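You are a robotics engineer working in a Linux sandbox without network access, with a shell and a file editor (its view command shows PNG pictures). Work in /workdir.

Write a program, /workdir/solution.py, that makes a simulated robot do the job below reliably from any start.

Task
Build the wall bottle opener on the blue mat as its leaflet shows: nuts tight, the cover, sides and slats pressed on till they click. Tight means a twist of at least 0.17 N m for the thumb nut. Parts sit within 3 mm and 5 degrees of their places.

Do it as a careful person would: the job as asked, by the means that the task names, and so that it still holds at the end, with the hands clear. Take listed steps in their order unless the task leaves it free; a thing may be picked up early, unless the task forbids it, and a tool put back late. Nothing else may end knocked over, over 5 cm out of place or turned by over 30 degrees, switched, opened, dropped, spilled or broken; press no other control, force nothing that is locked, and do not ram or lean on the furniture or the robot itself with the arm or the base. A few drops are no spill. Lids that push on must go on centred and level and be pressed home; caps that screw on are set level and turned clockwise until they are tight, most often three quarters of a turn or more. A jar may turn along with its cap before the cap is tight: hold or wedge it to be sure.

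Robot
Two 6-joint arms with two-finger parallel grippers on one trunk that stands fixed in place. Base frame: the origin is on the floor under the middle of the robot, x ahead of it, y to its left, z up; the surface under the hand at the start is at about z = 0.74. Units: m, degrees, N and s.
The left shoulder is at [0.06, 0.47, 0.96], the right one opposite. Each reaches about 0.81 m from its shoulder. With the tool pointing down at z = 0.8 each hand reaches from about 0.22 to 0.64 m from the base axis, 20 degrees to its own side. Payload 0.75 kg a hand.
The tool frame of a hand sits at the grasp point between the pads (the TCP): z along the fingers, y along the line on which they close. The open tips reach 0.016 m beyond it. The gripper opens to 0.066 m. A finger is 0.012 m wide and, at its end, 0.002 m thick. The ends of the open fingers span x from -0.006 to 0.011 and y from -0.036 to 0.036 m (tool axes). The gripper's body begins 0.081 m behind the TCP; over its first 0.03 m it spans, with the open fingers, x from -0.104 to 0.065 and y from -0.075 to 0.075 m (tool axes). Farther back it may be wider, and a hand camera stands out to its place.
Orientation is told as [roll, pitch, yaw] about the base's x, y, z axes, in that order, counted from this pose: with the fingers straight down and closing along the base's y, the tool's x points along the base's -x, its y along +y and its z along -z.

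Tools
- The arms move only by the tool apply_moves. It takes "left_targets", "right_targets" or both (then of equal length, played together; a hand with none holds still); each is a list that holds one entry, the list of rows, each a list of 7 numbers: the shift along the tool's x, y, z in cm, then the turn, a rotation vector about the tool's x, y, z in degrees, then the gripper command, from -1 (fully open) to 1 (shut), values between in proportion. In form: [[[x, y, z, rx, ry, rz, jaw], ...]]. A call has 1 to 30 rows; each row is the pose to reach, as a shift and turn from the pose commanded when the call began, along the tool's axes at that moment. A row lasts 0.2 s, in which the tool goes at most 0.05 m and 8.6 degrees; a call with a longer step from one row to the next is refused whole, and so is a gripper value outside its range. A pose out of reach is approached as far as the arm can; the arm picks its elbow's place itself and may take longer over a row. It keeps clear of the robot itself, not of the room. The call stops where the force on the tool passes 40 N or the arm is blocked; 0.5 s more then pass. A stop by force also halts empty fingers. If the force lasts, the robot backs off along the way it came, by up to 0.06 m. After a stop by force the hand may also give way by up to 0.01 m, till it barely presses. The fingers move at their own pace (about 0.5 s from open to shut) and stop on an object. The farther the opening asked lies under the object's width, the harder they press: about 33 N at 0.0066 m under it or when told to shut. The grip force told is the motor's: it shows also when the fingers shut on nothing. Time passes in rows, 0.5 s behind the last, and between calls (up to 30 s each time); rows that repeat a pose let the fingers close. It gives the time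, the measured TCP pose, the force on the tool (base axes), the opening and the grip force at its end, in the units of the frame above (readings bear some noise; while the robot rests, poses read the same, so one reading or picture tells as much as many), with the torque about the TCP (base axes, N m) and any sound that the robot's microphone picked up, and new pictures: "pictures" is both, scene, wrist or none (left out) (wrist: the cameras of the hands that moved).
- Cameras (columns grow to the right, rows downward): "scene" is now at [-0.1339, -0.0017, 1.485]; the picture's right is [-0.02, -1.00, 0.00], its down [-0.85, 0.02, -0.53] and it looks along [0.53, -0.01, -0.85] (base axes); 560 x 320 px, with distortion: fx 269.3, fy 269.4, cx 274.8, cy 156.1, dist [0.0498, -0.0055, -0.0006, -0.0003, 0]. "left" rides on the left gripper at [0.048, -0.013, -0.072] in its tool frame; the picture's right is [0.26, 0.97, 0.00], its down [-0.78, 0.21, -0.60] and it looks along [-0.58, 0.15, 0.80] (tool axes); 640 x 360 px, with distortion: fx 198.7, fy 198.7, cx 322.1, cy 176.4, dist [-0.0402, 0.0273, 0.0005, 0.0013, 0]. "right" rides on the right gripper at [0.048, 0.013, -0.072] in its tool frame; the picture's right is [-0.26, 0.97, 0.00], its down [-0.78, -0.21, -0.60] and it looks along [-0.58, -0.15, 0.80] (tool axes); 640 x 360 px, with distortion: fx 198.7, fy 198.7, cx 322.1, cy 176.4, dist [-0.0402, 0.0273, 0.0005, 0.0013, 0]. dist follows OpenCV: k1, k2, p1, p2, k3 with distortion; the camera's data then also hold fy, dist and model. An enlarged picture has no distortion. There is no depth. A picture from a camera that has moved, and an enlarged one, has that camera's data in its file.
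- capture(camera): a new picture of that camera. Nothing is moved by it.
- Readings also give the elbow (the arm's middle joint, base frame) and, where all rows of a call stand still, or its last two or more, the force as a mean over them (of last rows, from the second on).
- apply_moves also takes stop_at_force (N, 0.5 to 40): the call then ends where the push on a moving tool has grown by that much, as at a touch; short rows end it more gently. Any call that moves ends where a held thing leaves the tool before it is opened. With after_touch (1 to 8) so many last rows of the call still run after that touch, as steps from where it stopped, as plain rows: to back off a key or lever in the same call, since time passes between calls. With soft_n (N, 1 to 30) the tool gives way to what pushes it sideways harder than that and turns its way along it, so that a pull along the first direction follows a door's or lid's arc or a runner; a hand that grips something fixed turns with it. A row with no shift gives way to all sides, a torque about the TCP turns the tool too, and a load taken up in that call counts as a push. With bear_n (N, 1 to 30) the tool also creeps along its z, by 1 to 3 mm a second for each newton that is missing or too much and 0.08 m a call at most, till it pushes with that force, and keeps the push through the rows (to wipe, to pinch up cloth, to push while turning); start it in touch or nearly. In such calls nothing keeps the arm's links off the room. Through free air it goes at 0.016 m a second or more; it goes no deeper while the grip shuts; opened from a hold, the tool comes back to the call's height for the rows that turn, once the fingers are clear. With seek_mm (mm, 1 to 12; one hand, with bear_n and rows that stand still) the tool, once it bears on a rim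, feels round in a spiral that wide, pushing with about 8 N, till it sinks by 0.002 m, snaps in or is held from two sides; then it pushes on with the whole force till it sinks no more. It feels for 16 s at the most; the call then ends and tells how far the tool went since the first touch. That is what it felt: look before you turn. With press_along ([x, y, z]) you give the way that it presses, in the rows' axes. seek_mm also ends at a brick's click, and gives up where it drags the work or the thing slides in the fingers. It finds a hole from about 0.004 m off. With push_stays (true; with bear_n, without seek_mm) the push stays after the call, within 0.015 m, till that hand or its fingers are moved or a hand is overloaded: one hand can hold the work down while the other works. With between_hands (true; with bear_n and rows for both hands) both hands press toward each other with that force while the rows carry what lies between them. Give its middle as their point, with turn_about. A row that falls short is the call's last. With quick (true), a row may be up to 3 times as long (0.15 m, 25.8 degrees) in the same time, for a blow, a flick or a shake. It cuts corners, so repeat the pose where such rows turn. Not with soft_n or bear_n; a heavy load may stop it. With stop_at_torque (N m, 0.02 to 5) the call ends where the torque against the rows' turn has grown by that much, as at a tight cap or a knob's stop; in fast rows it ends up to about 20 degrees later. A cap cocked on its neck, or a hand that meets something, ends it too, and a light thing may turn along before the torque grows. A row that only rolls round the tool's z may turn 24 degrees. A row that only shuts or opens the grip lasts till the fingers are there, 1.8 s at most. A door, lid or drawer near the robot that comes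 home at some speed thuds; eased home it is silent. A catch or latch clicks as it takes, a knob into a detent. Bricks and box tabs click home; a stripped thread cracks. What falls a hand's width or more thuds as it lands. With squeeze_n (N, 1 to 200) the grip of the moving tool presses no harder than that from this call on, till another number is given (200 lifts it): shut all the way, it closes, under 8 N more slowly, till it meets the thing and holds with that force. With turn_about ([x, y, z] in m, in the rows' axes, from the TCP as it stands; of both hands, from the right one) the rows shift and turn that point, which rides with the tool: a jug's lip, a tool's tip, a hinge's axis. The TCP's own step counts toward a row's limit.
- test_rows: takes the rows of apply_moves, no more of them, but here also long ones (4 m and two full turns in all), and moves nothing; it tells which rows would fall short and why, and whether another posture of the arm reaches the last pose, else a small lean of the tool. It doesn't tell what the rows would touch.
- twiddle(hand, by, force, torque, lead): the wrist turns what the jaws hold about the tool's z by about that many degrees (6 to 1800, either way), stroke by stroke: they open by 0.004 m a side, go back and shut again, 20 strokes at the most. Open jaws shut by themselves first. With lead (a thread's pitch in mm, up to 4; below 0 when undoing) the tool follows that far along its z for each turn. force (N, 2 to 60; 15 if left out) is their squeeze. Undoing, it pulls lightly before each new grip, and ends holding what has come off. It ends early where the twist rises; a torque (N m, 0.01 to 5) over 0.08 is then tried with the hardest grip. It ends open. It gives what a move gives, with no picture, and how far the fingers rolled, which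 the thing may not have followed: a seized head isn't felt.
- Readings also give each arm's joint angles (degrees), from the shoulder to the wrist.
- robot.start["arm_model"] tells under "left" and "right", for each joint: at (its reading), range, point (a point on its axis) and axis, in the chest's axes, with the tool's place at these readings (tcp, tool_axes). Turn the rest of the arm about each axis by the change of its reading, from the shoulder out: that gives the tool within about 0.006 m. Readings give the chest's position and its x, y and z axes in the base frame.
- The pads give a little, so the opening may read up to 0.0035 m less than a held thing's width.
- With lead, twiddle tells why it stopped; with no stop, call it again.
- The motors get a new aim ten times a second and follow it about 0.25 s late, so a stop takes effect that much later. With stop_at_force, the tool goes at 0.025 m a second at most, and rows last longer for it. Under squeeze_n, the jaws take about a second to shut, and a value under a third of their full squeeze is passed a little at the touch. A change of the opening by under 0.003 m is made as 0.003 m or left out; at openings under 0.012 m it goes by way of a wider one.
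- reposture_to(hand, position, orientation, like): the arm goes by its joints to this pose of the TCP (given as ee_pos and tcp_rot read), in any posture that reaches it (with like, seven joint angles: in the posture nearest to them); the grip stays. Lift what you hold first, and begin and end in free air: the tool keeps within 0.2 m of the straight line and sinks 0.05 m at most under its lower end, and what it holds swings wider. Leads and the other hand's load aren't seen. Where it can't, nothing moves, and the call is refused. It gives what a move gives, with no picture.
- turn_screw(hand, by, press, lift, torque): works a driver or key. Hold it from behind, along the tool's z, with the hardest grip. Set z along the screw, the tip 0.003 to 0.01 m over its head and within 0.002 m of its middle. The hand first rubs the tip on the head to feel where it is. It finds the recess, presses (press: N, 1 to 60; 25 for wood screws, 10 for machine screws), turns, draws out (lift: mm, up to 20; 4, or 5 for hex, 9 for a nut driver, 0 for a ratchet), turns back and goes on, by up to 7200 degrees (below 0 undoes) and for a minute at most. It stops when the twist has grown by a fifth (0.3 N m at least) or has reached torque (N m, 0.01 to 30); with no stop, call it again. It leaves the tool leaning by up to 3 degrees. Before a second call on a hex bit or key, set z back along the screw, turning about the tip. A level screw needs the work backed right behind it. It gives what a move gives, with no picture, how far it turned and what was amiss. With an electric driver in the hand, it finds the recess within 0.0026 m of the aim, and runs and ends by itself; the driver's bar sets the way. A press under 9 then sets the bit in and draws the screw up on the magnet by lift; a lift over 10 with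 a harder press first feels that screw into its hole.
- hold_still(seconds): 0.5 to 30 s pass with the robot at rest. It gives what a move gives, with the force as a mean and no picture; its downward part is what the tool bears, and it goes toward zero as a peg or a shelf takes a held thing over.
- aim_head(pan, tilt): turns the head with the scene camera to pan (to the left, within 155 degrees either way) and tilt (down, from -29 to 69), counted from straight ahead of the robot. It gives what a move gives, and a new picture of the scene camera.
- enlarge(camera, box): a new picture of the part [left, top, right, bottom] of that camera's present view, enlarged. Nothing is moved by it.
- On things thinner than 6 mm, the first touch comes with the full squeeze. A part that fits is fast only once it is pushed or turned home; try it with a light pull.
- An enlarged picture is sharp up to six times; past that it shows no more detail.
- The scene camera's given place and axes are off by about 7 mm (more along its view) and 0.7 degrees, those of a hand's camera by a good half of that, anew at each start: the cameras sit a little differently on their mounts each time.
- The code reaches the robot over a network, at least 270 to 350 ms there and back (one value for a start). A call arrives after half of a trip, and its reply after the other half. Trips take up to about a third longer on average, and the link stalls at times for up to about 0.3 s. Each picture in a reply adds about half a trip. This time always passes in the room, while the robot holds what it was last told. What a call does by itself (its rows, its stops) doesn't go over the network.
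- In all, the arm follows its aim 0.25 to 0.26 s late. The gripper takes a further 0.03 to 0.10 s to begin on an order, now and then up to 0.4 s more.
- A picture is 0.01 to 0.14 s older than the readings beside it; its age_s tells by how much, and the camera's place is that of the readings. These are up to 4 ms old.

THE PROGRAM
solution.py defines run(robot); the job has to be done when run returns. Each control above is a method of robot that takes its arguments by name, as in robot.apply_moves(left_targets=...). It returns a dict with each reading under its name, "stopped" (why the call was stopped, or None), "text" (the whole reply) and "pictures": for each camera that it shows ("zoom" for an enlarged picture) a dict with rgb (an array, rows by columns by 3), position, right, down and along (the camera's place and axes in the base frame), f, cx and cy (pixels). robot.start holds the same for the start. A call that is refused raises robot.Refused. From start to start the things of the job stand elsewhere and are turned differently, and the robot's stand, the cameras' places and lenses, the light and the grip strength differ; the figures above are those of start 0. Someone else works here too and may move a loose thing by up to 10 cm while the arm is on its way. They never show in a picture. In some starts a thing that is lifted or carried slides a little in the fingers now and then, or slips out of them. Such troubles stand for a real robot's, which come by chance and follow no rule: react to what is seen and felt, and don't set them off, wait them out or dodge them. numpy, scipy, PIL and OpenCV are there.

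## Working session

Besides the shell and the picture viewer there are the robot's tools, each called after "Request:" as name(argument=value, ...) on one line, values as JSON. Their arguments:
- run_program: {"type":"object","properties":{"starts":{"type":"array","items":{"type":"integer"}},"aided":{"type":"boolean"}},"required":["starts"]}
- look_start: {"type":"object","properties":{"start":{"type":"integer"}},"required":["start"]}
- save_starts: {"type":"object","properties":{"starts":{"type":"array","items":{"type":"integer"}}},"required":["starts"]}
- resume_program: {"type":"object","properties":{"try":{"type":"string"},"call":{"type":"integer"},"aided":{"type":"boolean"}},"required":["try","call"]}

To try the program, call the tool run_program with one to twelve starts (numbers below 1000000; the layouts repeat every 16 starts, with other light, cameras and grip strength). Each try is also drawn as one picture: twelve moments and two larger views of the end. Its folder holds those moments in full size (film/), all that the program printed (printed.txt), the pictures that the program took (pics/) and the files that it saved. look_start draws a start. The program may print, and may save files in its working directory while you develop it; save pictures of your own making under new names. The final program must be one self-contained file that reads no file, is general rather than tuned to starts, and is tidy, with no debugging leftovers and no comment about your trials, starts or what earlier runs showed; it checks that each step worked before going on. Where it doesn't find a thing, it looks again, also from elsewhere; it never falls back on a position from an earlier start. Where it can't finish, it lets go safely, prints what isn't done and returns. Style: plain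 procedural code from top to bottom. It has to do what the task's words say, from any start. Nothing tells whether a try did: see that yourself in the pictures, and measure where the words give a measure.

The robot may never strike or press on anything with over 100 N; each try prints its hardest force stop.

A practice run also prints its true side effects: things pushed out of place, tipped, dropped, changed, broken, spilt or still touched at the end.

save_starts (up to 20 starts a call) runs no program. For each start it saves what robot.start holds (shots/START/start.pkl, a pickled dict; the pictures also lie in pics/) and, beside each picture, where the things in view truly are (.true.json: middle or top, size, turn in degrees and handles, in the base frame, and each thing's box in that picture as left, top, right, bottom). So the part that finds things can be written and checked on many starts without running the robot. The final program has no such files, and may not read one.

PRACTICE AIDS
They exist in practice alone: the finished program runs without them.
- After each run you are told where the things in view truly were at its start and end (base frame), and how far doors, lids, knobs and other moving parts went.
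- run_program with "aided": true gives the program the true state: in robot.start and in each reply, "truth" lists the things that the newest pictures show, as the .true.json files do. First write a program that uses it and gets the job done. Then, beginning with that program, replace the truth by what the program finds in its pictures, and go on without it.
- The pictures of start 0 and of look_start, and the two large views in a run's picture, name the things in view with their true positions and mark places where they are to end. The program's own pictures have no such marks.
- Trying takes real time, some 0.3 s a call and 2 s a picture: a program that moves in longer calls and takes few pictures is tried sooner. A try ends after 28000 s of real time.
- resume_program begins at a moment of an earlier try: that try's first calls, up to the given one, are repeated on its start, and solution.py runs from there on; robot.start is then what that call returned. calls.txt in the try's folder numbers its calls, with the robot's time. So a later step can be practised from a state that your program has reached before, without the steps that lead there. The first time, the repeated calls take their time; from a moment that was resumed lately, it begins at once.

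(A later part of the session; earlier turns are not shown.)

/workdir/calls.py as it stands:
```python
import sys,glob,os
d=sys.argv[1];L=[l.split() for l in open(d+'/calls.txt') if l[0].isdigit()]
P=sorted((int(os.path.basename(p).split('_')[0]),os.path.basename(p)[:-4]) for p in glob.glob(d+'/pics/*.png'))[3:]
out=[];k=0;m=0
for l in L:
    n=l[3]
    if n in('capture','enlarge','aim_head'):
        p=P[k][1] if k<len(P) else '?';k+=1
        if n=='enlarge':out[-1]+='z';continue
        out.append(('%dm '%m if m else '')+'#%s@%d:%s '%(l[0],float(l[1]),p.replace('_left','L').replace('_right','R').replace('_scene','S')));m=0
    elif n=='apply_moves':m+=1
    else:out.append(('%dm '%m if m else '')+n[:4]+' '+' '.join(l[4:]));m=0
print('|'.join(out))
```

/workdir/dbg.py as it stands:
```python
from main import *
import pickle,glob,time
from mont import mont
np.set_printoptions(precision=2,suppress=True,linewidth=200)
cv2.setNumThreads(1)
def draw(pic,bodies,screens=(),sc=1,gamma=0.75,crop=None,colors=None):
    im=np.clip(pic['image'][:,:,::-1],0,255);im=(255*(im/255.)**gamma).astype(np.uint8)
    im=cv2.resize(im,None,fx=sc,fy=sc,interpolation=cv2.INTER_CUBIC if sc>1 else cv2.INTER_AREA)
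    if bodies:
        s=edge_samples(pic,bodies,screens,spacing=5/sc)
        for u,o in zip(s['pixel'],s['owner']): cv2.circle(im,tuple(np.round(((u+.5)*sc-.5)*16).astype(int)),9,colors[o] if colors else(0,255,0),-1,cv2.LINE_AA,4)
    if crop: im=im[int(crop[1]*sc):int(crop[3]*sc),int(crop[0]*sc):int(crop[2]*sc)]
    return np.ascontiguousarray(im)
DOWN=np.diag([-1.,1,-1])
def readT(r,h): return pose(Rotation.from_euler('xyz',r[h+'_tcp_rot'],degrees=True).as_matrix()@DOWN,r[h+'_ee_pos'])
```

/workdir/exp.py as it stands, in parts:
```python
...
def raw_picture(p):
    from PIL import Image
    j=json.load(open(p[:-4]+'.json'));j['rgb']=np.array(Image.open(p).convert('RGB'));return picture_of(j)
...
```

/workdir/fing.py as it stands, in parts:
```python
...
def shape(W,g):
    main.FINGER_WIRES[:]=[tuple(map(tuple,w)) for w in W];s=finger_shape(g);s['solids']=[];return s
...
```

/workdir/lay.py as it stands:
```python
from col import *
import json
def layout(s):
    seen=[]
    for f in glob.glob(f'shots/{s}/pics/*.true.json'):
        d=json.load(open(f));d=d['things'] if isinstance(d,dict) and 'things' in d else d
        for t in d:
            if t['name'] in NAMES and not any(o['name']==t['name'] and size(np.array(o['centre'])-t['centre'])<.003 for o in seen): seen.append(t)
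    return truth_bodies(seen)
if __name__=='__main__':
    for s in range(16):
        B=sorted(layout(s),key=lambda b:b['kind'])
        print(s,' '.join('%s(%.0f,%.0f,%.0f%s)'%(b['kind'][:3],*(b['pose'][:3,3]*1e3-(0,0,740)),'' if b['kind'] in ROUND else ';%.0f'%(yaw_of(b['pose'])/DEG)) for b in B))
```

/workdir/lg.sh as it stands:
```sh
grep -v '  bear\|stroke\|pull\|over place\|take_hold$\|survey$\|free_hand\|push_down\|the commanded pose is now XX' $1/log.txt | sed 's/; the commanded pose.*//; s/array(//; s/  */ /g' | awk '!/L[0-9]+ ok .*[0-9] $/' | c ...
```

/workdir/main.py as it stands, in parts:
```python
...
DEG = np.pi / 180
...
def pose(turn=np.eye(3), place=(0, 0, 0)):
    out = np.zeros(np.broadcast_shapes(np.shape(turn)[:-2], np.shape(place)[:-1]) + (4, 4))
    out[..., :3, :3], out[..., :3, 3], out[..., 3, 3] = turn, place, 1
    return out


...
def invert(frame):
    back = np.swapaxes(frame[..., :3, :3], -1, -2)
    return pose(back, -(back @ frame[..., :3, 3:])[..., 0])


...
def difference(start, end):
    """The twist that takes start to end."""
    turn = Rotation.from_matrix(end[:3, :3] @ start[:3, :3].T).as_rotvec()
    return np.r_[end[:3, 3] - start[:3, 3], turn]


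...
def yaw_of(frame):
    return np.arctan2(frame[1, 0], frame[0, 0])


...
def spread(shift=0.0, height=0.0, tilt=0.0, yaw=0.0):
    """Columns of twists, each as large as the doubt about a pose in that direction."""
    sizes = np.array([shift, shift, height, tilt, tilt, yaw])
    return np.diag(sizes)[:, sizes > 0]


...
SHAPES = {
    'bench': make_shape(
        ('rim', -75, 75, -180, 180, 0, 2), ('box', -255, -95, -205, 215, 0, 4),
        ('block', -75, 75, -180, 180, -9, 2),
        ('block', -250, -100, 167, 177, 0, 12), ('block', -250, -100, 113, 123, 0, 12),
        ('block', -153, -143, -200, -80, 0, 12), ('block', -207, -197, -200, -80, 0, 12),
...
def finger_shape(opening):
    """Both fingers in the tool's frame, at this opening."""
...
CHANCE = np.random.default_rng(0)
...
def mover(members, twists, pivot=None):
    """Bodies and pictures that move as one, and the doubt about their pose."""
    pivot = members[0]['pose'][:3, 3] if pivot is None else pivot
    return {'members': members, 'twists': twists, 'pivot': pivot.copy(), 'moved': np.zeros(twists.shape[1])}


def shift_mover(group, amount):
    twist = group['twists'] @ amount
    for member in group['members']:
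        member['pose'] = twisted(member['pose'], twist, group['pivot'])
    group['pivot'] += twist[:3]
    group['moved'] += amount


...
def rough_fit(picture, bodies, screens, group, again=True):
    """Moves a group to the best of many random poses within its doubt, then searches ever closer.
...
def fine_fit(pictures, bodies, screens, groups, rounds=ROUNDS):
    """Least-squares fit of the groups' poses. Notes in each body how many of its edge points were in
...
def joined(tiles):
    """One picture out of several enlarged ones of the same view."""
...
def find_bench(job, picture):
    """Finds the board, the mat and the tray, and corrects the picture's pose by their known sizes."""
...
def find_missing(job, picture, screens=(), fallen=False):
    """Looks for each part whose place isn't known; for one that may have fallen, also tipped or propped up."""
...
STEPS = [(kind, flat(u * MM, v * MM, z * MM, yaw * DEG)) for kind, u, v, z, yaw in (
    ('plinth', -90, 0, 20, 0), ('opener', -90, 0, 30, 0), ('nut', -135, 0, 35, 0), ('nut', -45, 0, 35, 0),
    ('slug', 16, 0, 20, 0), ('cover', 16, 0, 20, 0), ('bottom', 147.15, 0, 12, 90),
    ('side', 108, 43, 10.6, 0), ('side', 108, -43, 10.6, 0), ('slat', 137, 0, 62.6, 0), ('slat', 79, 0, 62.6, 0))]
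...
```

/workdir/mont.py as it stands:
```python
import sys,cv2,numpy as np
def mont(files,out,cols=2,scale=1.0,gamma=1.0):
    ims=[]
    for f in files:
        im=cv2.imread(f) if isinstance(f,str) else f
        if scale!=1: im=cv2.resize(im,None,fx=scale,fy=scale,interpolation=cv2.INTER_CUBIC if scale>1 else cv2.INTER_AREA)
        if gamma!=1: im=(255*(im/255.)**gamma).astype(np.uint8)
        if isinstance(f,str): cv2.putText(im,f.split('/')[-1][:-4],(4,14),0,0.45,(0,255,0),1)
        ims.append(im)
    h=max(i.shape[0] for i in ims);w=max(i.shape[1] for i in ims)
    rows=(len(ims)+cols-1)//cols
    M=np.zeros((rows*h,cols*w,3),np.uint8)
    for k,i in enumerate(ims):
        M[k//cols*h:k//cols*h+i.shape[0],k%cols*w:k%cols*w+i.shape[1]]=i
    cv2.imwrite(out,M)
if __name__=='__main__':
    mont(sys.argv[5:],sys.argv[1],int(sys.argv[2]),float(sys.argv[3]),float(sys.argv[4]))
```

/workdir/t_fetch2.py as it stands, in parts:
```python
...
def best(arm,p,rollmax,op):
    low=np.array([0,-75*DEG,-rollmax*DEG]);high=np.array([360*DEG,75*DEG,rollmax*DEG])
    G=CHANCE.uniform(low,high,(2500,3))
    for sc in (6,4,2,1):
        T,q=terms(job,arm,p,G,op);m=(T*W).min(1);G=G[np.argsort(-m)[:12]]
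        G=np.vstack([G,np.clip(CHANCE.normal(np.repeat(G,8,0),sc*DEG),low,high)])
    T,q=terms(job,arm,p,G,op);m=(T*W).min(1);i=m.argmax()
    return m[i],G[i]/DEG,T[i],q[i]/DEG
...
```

View /tmp/m.jpg

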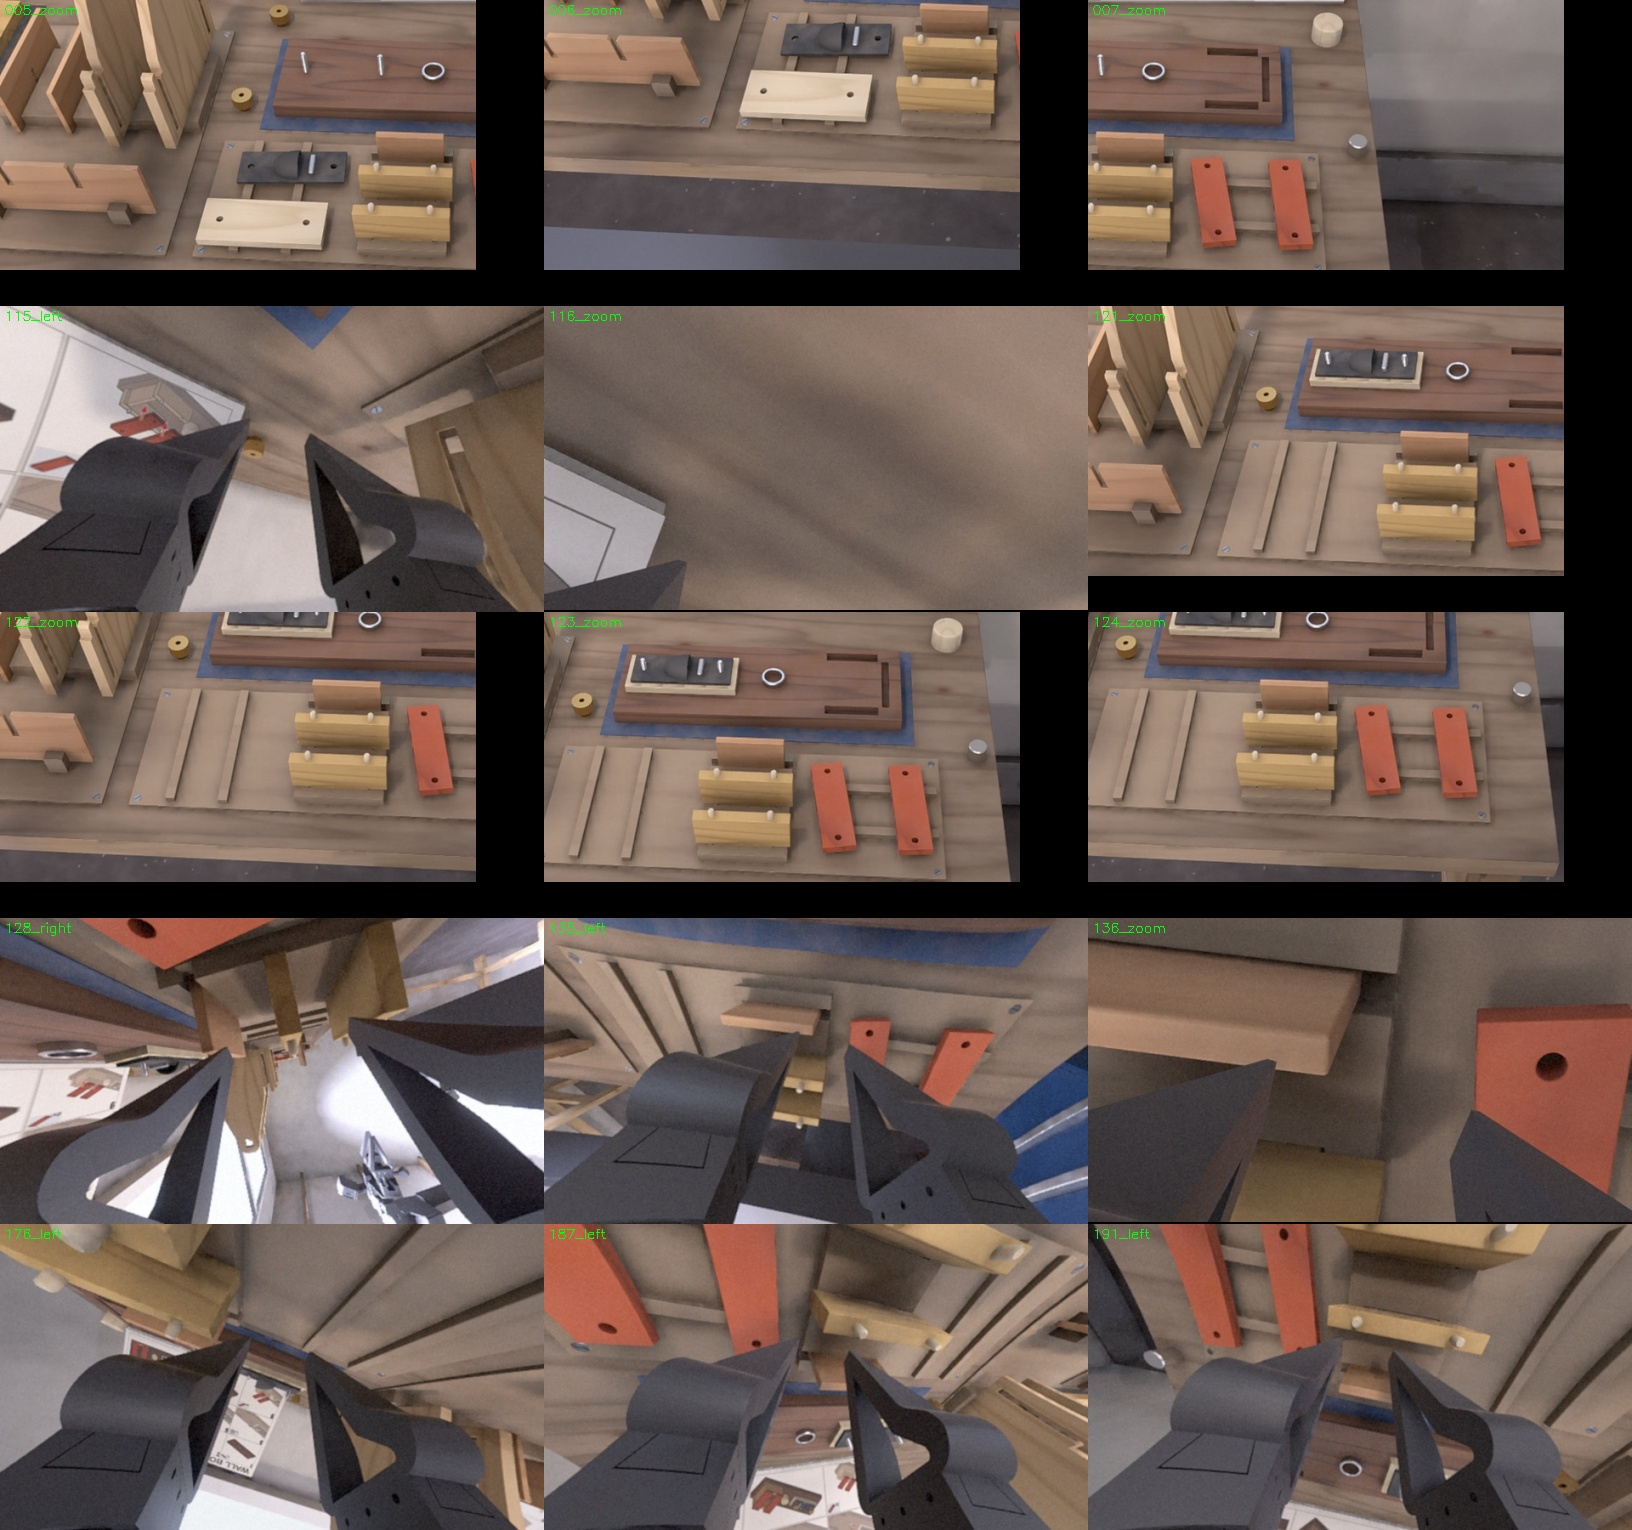

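```bash
cd /workdir; export PYTHONPATH=.:$PYTHONPATH OMP_NUM_THREADS=1; python3 calls.py runs/046_start154; P=runs/046_start154/pics; python3 mont.py /tmp/m.jpg 3 0.85 0.7 $P/007_zoom.png $P/065_zoom.png $P/234_zoom.png $P/081_right.png $P/086_right.png $P/094_right.png $P/100_right.png $P/105_left.png $P/116_left.png $P/122_left.png $P/138_right.png $P/143_right.png; ls runs/046_start154/film; cat $P/138_right.json
```

```text
repo |repo |#3@5:003S |#4@6:004S zzzz|2m #11@28:012L z|1m #14@31:015L z|1m #17@34:019L |1m #19@38:022L |1m #21@43:025L |4m #26@57:032R z|1m #29@60:035R z|1m #32@63:039R |1m #34@68:042R |1m #36@72:044R |1m #38@86:048R z|9m #49@106:062S zzzz|2m #56@130:070R z|7m #65@147:081R z|2m #69@152:086R z|5m #76@162:094R z|3m #81@168:100R z|2m #85@189:105L z|7m #94@211:116L z|4m #100@220:122L z|4m #106@239:130R z|5m #113@253:138R z|2m #117@260:143R z|43m #162@330:192R z|2m #166@335:196R z|13m #181@353:212R z|1m repo |2m #187@361:219R z|#189@363:221R z|repo |2m repo |3m #198@380:231S zzzz|#203@387:236S zzzz|#208@395:241S zzzz|#213@403:246S zzzz|#218@410:251S zzzz|#223@417:256S zzzz
00_0s.png
01_32s.png
02_55s.png
03_86s.png
04_107s.png
05_151s.png
06_184s.png
07_232s.png
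08_290s.png
09_357s.png
10_396s.png
11_421s.png
{"position": [0.5162, -0.1454, 0.8694], "right": [-0.9905, 0.1075, 0.0856], "down": [0.1249, 0.4453, 0.8867], "along": [0.0572, 0.8889, -0.4544], "f": 198.7, "cx": 322.1, "cy": 176.4, "fy": 198.7, "dist": [-0.0402, 0.0273, 0.0005, 0.0013, 0], "model": "radial", "age_s": 0.037}
```

View /tmp/m.jpg

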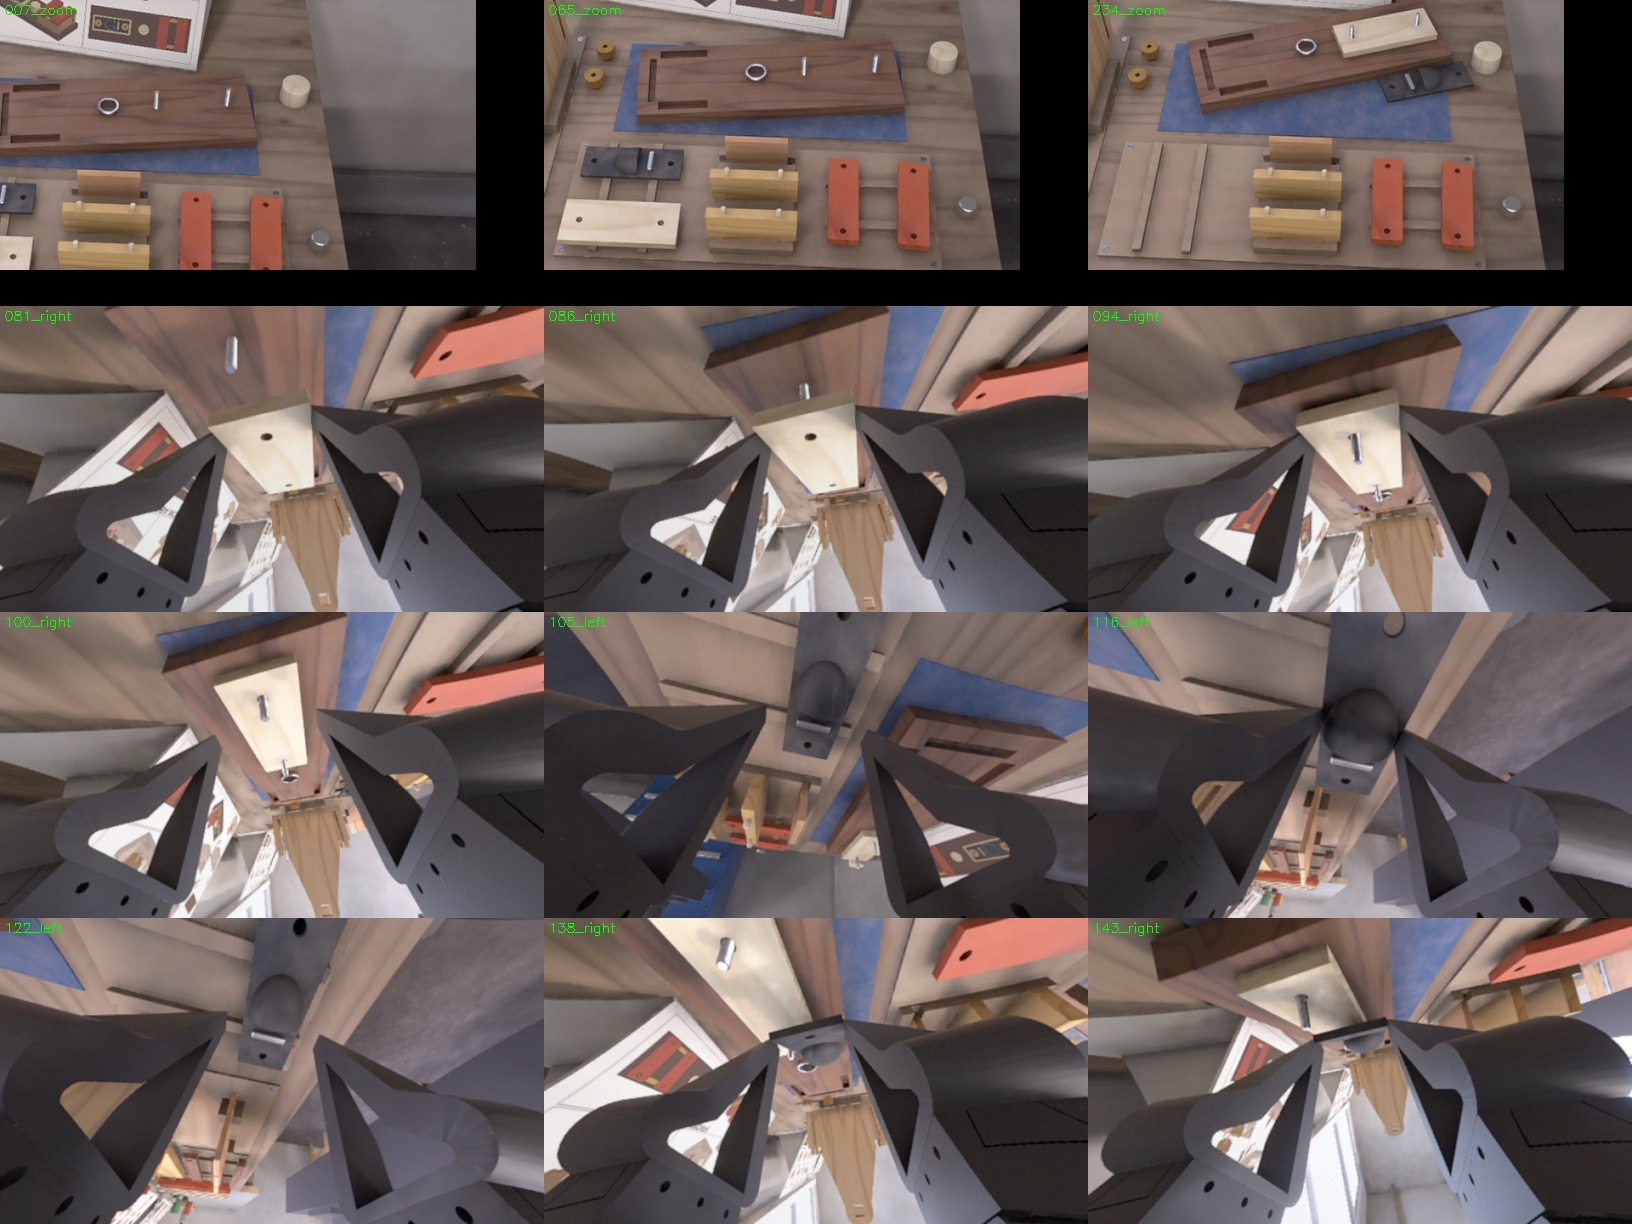

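```bash
cd /workdir; export PYTHONPATH=.:$PYTHONPATH OMP_NUM_THREADS=1; python3 - <<'E'
import cv2,numpy as np
F='runs/046_start154/film/'
o=[]
for n in ['04_107s','05_151s','06_184s','07_232s','08_290s','09_357s']:
    im=cv2.imread(F+n+'.png');h,w=im.shape[:2];s=w/560
    c=im[int(110*s):int(215*s),int(200*s):int(380*s)];c=cv2.resize(c,(720,420),interpolation=cv2.INTER_CUBIC);c=(255*(c/255.)**.7).astype(np.uint8);cv2.putText(c,n,(5,20),0,.7,(0,255,0));o.append(c)
cv2.imwrite('/tmp/m.jpg',np.vstack([np.hstack(o[i:i+2]) for i in(0,2,4)]))
E
```

```text
(no output)
```

View /tmp/m.jpg

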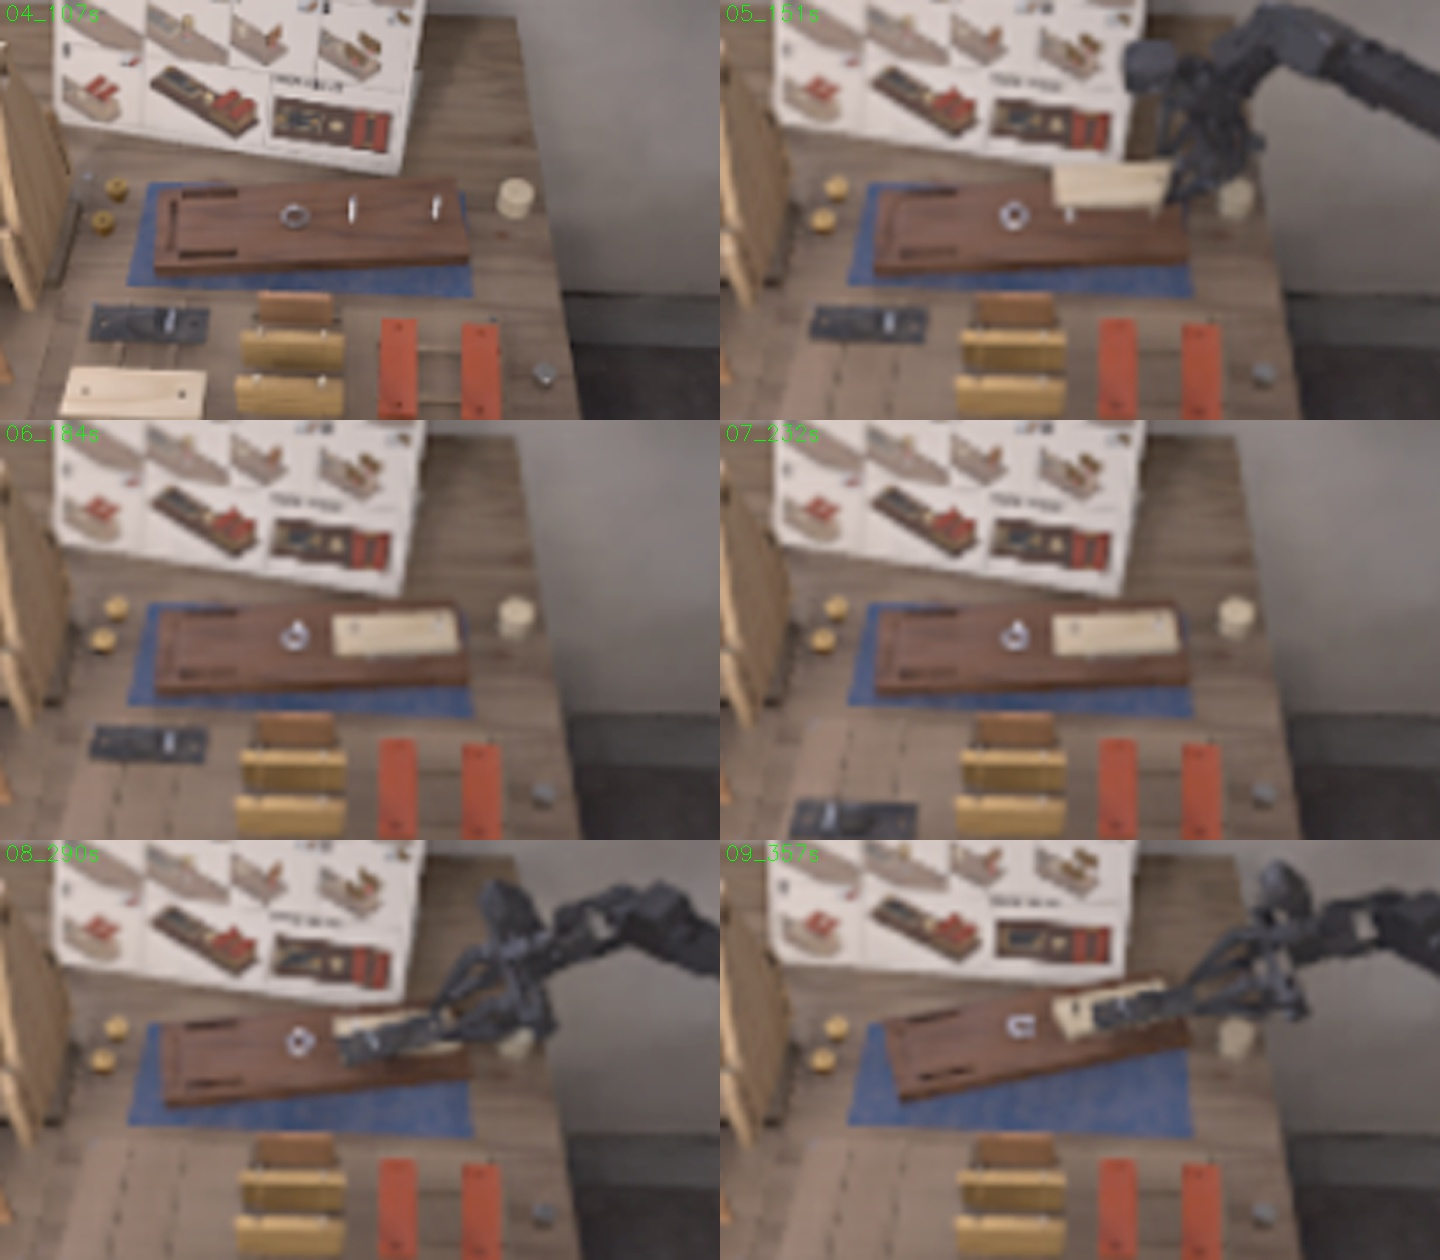

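```bash
cd /workdir; grep -H "PLAN opener" runs/0[234]*/log.txt | sed 's/runs.//; s/.log.txt//; s/array//' | tail -70 | cut -c1-110; cat t_pl2.py
```

```text
038_start63:#71 PLAN opener ('fit', 'left', 1.6, 15, ([-8., -0.,  2.]))
038_start76:#95 PLAN opener ('rest', 'left', 9.7, 20, ([40., -0.,  2.]))
038_start76:#116 PLAN opener ('fit', 'right', 5.1, 25, ([40.,  0.,  2.]))
040_start65:#67 PLAN opener ('fit', 'left', 1.1, 15, ([-16.,   0.,   2.]))
040_start66:#87 PLAN opener ('fit', 'left', 3.4, 25, ([8., 0., 2.]))
040_start67:#66 PLAN opener ('fit', 'left', 1.2, 15, ([-16.,   0.,   2.]))
040_start68:#105 PLAN opener ('fit', 'left', 2.6, 25, ([8., 0., 2.]))
040_start69:#70 PLAN opener ('fit', 'left', 1.0, 15, ([-0., -0.,  2.]))
040_start71:#68 PLAN opener ('fit', 'left', 1.2, 15, ([ 0., -0.,  2.]))
040_start72:#68 PLAN opener ('fit', 'left', 1.2, 10, ([-16.,   0.,   2.]))
040_start78:#67 PLAN opener ('fit', 'left', 1.1, 20, ([-8., -0.,  2.]))
040_start79:#64 PLAN opener ('fit', 'left', 1.7, 20, ([0., 0., 2.]))
040_start87:#67 PLAN opener ('fit', 'left', 1.3, 20, ([-0.,  0.,  2.]))
040_start92:#95 PLAN opener ('rest', 'left', 9.8, 20, ([40.,  0.,  2.]))
040_start92:#116 PLAN opener ('fit', 'right', 5.4, 25, ([40., -0.,  2.]))
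040_start94:#67 PLAN opener ('fit', 'left', 1.1, 20, ([-8.,  0.,  2.]))
041_start100:#110 PLAN opener ('fit', 'left', 2.7, 25, ([8., 0., 2.]))
041_start100:#129 PLAN opener ('rest', 'left', 8.6, 5, ([-48.,  -0.,   4.]))
041_start100:#149 PLAN opener ('fit', 'left', 3.8, 25, ([ 0., -0.,  2.]))
041_start101:#86 PLAN opener ('fit', 'left', 1.0, 15, ([ 0., -0.,  2.]))
041_start101:#100 PLAN opener ('fit', 'left', 1.1, 20, ([ 0., -0.,  2.]))
041_start101:#117 PLAN opener ('fit', 'left', 1.2, 15, ([ 0., -0.,  2.]))
041_start103:#88 PLAN opener ('fit', 'left', 1.4, 15, ([ 0., -0.,  2.]))
041_start103:#106 PLAN opener ('fit', 'left', 1.8, 10, ([-8., -0.,  2.]))
041_start106:#81 PLAN opener ('rest', 'left', 11.6, 10, ([0., 0., 2.]))
041_start106:#105 PLAN opener ('fit', 'right', 8.6, 20, ([-48.,   0.,   2.]))
041_start108:#116 PLAN opener ('rest', 'left', 9.5, 20, ([40., -0.,  2.]))
041_start108:#138 PLAN opener ('fit', 'right', 8.8, 25, ([48.,  0.,  2.]))
041_start109:#137 PLAN opener None
041_start109:#144 PLAN opener ('fit', 'left', 2.2, 15, ([24.,  0.,  2.]))
041_start109:#162 PLAN opener ('fit', 'left', 4.7, 5, ([-16.,   0.,   4.]))
041_start96:#86 PLAN opener ('fit', 'left', 1.0, 15, ([0., 0., 2.]))
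041_start96:#103 PLAN opener ('fit', 'left', 1.2, 15, ([-0.,  0.,  2.]))
041_start96:#122 PLAN opener None
041_start96:#127 PLAN opener ('rest', 'left', 7.5, 10, ([-48.,   0.,   5.]))
041_start96:#149 PLAN opener ('rest', 'left', 7.8, 10, ([-48.,   0.,   5.]))
041_start96:#188 PLAN opener ('rest', 'left', 8.5, 5, ([48.,  0.,  4.]))
041_start96:#229 PLAN opener ('fit', 'left', 5.1, 0, ([-40.,   0.,   2.]))
041_start96:#252 PLAN opener ('rest', 'left', 8.5, 10, ([-48.,  -0.,   5.]))
041_start96:#284 PLAN opener ('rest', 'left', 8.6, 10, ([48.,  0.,  5.]))
041_start96:#325 PLAN opener ('rest', 'left', 7.9, 10, ([48.,  0.,  5.]))
041_start96:#366 PLAN opener ('fit', 'left', 4.8, 0, ([-40.,   0.,   2.]))
041_start96:#385 PLAN opener ('rest', 'left', 7.9, 5, ([-48.,  -0.,   4.]))
041_start96:#403 PLAN opener ('rest', 'left', 7.9, 0, ([-48.,  -0.,   4.]))
041_start96:#421 PLAN opener ('fit', 'left', 4.4, 0, ([-32.,   0.,   2.]))
041_start96:#457 PLAN opener ('rest', 'right', 9.1, 25, ([-48.,  -0.,   2.]))
041_start96:#472 PLAN opener ('rest', 'left', 8.3, 0, ([-48.,   0.,   4.]))
041_start98:#82 PLAN opener ('fit', 'left', 3.9, 25, ([ 8., -0.,  2.]))
041_start98:#101 PLAN opener None
041_start98:#126 PLAN opener None
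041_start98:#132 PLAN opener None
041_start98:#159 PLAN opener ('rest', 'left', 9.3, -10, ([-48.,   0.,   2.]))
041_start98:#210 PLAN opener None
041_start98:#216 PLAN opener None
041_start98:#236 PLAN opener None
042_start112:#67 PLAN opener ('fit', 'left', 1.0, 15, ([ 0., -0.,  2.]))
042_start113:#68 PLAN opener ('fit', 'left', 1.1, 10, ([-16.,   0.,   2.]))
042_start114:#63 PLAN opener ('fit', 'left', 3.4, 25, ([8., 0., 2.]))
042_start115:#107 PLAN opener ('fit', 'left', 1.3, 15, ([-16.,   0.,   2.]))
042_start116:#146 PLAN opener ('fit', 'left', 3.2, 25, ([8., 0., 2.]))
042_start116:#162 PLAN opener ('fit', 'left', 3.9, 25, ([8., 0., 2.]))
042_start119:#68 PLAN opener ('fit', 'left', 1.3, 15, ([ 0., -0.,  2.]))
042_start120:#68 PLAN opener ('fit', 'left', 1.1, 10, ([-16.,  -0.,   2.]))
042_start121:#114 PLAN opener ('fit', 'left', 1.2, 15, ([-8., -0.,  2.]))
042_start123:#68 PLAN opener ('fit', 'left', 0.9, 15, ([-8.,  0.,  2.]))
042_start125:#69 PLAN opener ('fit', 'left', 1.2, 15, ([-16.,   0.,   2.]))
044_start128:#184 PLAN opener ('fit', 'left', 0.9, 15, ([0., 0., 2.]))
044_start128:#199 PLAN opener ('fit', 'left', 1.1, 20, ([0., 0., 2.]))
044_start128:#217 PLAN opener ('fit', 'left', 1.7, 15, ([-24.,  -0.,   2.]))
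044_start128:#235 PLAN opener ('fit', 'left', 1.3, 15, ([-16.,  -0.,   2.]))
from lay import *
import main,sys,time
class R: start=pickle.load(open('shots/0/start.pkl','rb'))
def mk(s):
    B=layout(s);board=[b for b in B if b['kind']=='board'][0];c=[b for b in B if b['kind']=='bottom'][0]['pose']
    M=flat(c[0,3]+.122,c[1,3],TABLE)
    if sum(b['kind']=='nut' for b in B)<2:B.append({'kind':'nut','shape':SHAPES['nut'],'pose':flat(.501,.043,TABLE)})
    return dict(make_job(R),board=board,bench={'kind':'bench','shape':SHAPES['bench'],'pose':M},surroundings={'kind':'s','shape':SURROUNDINGS,'pose':M},parts=[dict(b,state='loose') for b in B if b is not board])
def slide(job,pl):
    job.update(with_board_at(job,pl['goal']));d=invert(job['bench']['pose'])@pl['goal']
    return '[%s%s%.0f>%.0f,%.0f,%.0f]'%(pl['arm']['hand'][0],{56:'S',80:'B',520:'P'}[round(pl['width']*1e4)],pl['cost'],*d[:2,3]*1e3,(yaw_of(d)/DEG+180)%180-90)
def centre(job):
    o=''
    for i in range(4):
        pl=plan_centring(job)
        if pl is None:break
        o+=slide(job,pl)
    return o
def through(job):
    out=[];S=list(STEPS)
    if job['board']['pose'][0,1]<0:S[7],S[8]=S[8],S[7]
    for n,(k,place) in enumerate(S):
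        o=centre(job) if n==8 else ''
        for i in range(5):
            pl=plan_step(job,k,place)
            if pl is None:o+='---';p=[p for p in job['parts'] if p['kind']==k and p['state']=='loose'][0];p.update(pose=job['board']['pose']@place,state='set',place=place);break
            if pl['move']=='slide':o+=slide(job,pl);continue
            p=pl['part'];p['pose']=pl['goal']
            if pl['move']=='rest':o+='R';continue
            p.update(state='set',place=place);o+='%s%.0f'%(pl['arm']['hand'][0],pl['cost'])
            if k=='nut':a=plan_stroke(job,p);o+='~-' if a is None else '~%d'%((len(a[1])-1)//4)
            break
        out.append(o)
    return ' '.join(out)+centre(job)
if __name__=='__main__':
  for s in map(int,sys.argv[1:]):
    t=time.time();print(s,through(mk(s)),'%.0fs'%(time.time()-t),flush=True)
```

```bash
cd /workdir; sh lg.sh runs/041_start106 | sed -n '/PLAN opener/,/PLAN nut/p' | head -30;  sh lg.sh runs/041_start108 | sed -n '/PLAN opener/,/PLAN nut/p' | head -30; grep -H "PLAN opener.*'fit'.*\[ *-\?4[08]\." runs/0[0-3]*/log.txt | sed 's/runs.//; s/.log.txt//; s/array//' | cut -c1-110; grep -h "PLAN plinth.*'fit'" runs/0[34]*/log.txt | sed 's/.*array(.//; s/,.*//' | sort -n | uniq -c | tr '\n' ' '
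```

```text
#81 PLAN opener ('rest', 'left', 11.6, 10, [0., 0., 2.]))
 #86 L13 ok x1 m0.76 brd 0.86/452 cam 1.2/0.1 opener 0.78/347 true [167. 122. 20.] err [-0.5 0.9 0.8] tilt 0/0
#92 put_down
 #96 INJECTED DROP opener 40 45
#96 put_down FALSE
#96 FAILED opener
 #105 F2 scene ['opener'] FOUND opener 0.86 true [172. 200. 20.] err [-1. 1.2 0.6] tilt 0/0
#105 PLAN opener ('fit', 'right', 8.6, 20, [-48., 0., 2.]))
 #109 L14 ok x3 m0.72 brd 0.82/177 cam 1.2/0.1 opener 0.85/356 true [172. 200. 20.] err [-1.2 0.4 0.9] tilt 0/0
#116 L15 ok x1 m0.72 brd 0.66/538 cam 1.0/0.2 opener 0.84/310 true [-78. 44. 66.] err [ 0.3 -0.8 -0.4] tilt 1/1 at [12.6 43.6 25.1 0.4 -0.4 -0.1]
#117 lower_onto
 #120 L16 ok x1 m0.74 brd 0.75/411 cam 0.9/0.2 opener 0.86/312 true [-91. 1. 67.] err [ 1.1 -0.7 0.7] tilt 1/0 at [-0.3 -0.2 27.2 -0.5 -0.2 0.2]
 #125 L17 ok x5 m0.69 brd 0.67/507 cam 0.3/0.1 opener 0.78/299 true [-90. -0. 43.] err [0.5 0.3 0.2] tilt 1/1 at [ 0.2 0.4 2.7 0.8 -0.2 0.4]
#130 L18 ok x1 m0.72 brd 0.64/483 cam 0.2/0.0 opener 0.82/371 true [-90. 1. 40.] err [ 0.2 -0.4 0.4] tilt 0/0
#130 PLAN nut ('rest', 'left', 4.2, 40, [-0., -0., 12.]))
#116 PLAN opener ('rest', 'left', 9.5, 20, [40., -0., 2.]))
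 #122 L15 ok x1 m0.73 brd 0.78/249 cam 1.1/0.4 opener 0.72/271 true [-199. -118. 20.] err [-0.3 -0.3 0.8] tilt 0/0
#126 put_down
 #129 INJECTED DROP opener 13 21
#129 put_down FALSE
#129 FAILED opener
 #138 F2 scene ['opener'] FOUND opener 0.86 true [-211. -142. 20.] err [-0.7 -0.5 0.6] tilt 0/0
#138 PLAN opener ('fit', 'right', 8.8, 25, [48., 0., 2.]))
 #142 L16 ok x1 m0.77 brd 0.93/72 cam 1.9/0.5 opener 0.78/393 true [-211. -142. 20.] err [ 0.6 -0.6 1.3] tilt 1/0
#151 L17 ok x1 m0.74 brd 0.66/289 cam 0.9/0.1 opener 0.74/322 true [-104. -43. 61.] err [ 0.1 -0.3 0.2] tilt 5/4 at [-13. -43.4 20.8 -0.7 -5. 0.1]
#152 lower_onto
 #155 L18 ok x1 m0.76 brd 0.74/225 cam 0.4/0.1 opener 0.76/329 true [-90. -1. 63.] err [ 0.8 -0.2 0.3] tilt 0/1 at [ 0.8 -1.2 22.8 -0.4 -0.3 -0.1]
 #161 L19 ok x1 m0.72 brd 0.69/280 cam 0.3/0.1 opener 0.72/321 true [-89. -1. 47.] err [0.3 0.8 0.2] tilt 0/1 at [ 1.4 -0.1 6.7 0.2 -0.3 -0.1]
#166 L20 ok x1 m0.80 brd 0.76/275 cam 0.4/0.1 opener 0.82/374 true [-89. 0. 40.] err [-1.1 0.5 0.5] tilt 0/0
#166 PLAN nut ('rest', 'left', 0.0, 25, [ 3., -2., 15.]))
029_start26:#100 PLAN opener ('fit', 'right', 8.2, 25, ([-48.,   0.,   5.]))
032_start28:#123 PLAN opener ('fit', 'right', 6.5, 20, ([48.,  0.,  2.]))
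032_start42:#88 PLAN opener ('fit', 'right', 9.7, 25, ([-48.,   0.,   5.]))
038_start60:#117 PLAN opener ('fit', 'right', 5.1, 25, ([40.,  0.,  2.]))
038_start76:#116 PLAN opener ('fit', 'right', 5.1, 25, ([40.,  0.,  2.]))
      5 -54.       3 -45.       3 -36.      10 -27.       1 -18.       9 -9.      15  0.      17 -0.      22 0.       3  9.       9 9.       6 18. 
```

```bash
cd /workdir; export PYTHONPATH=.:$PYTHONPATH OMP_NUM_THREADS=1; cat > t_154.py <<'E'
from exp import *
import main
P='runs/046_start154/pics/'
def ov(ns): return joined([raw_picture(P+'%03d_zoom.png'%n) for n in ns])
job={'parts':[],'overviews':[],'first places':[],'sought in vain':[]}
p=ov((5,6,7,8));find_bench(job,p);find_missing(job,p)
print([b['kind'] for b in job['parts']]);B=job['bench']['pose']
def rel(f):d=invert(B)@f;return np.r_[d[:3,3]*1e3,yaw_of(d)/DEG]
print(rel(job['board']['pose']),B[:3,3]*1e3)
loose=[b for b in job['parts'] if b['kind'] not in('plinth','opener')]
ims=[]
for n in(100,138,143,192):
    w=raw_picture(P+'%03d_right.png'%n);best=None
    fing=dict(kind='fingers',shape=finger_shape(.044),pose=w['pose']@invert(pose(np.column_stack([[-.26,.97,0],[-.78,-.21,-.6],[-.58,-.15,.8]]),(.048,.013,-.072))))
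    for t in range(25):
        pic=dict(w);bd=dict(job['board']);pl=dict(kind='plinth',shape=SHAPES['plinth'],pose=bd['pose']@STEPS[0][1]);L=[dict(b) for b in loose]
        cam=mover([pic],spread(.012,.012,3*DEG,3*DEG));g=mover([bd,pl],spread(.012,.0002,0,3*DEG))
        shift_mover(cam,CHANCE.normal(0,.7,6));shift_mover(g,CHANCE.normal(0,.7,4))
        rough_fit(pic,[job['bench'],*L],[fing,bd,pl],cam);rough_fit(pic,[bd,pl],[fing],g)
        for _ in range(2):m=fine_fit([pic],[job['bench'],bd,pl,*L],[fing],[cam,g])[0]
        w.update({k:v for k,v in pic.items() if k not in('pose',)})
        if best is None or m>best[0]:best=(m,pic,bd,pl,L)
    m,pic,bd,pl,L=best;print(n,'%.2f'%m,rel(bd['pose']),bd['match'],difference(w['pose'],pic['pose'])*U)
    ims.append(draw(pic,[job['bench'],bd,pl,*L],[fing]))
cv2.imwrite('/tmp/m.jpg',np.vstack([np.hstack(ims[:2]),np.hstack(ims[2:])]))
E
time python3 t_154.py
```

```text
['side', 'side', 'bottom', 'plinth', 'opener', 'slat', 'slat', 'cover', 'nut', 'nut', 'slug']
[ 7.  -7.8  2.  95.7] [535.4  43.8 740. ]
100 0.82 [ 5.2 -8.8  2.1 95.3] 0.7802877164765163 [-4.4  5.3  6.5 -1.1  1.7 -2.2]
138 0.69 [  7.8 -10.2   2.1  94.4] 0.6641229984411393 [-4.4  4.4  6.3 -1.   1.9 -2.3]
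143 0.67 [ 18.7 -12.4   2.   98.1] 0.6267826626458257 [-5.4  3.1  5.8 -1.3  3.2 -0.8]
192 0.71 [ 30.4 -11.    2.  100. ] 0.5831952914073766 [-4.9  2.4  5.3 -1.3  3.2 -0.8]
real	0m27.189s
user	0m25.684s
sys	0m0.393s
```

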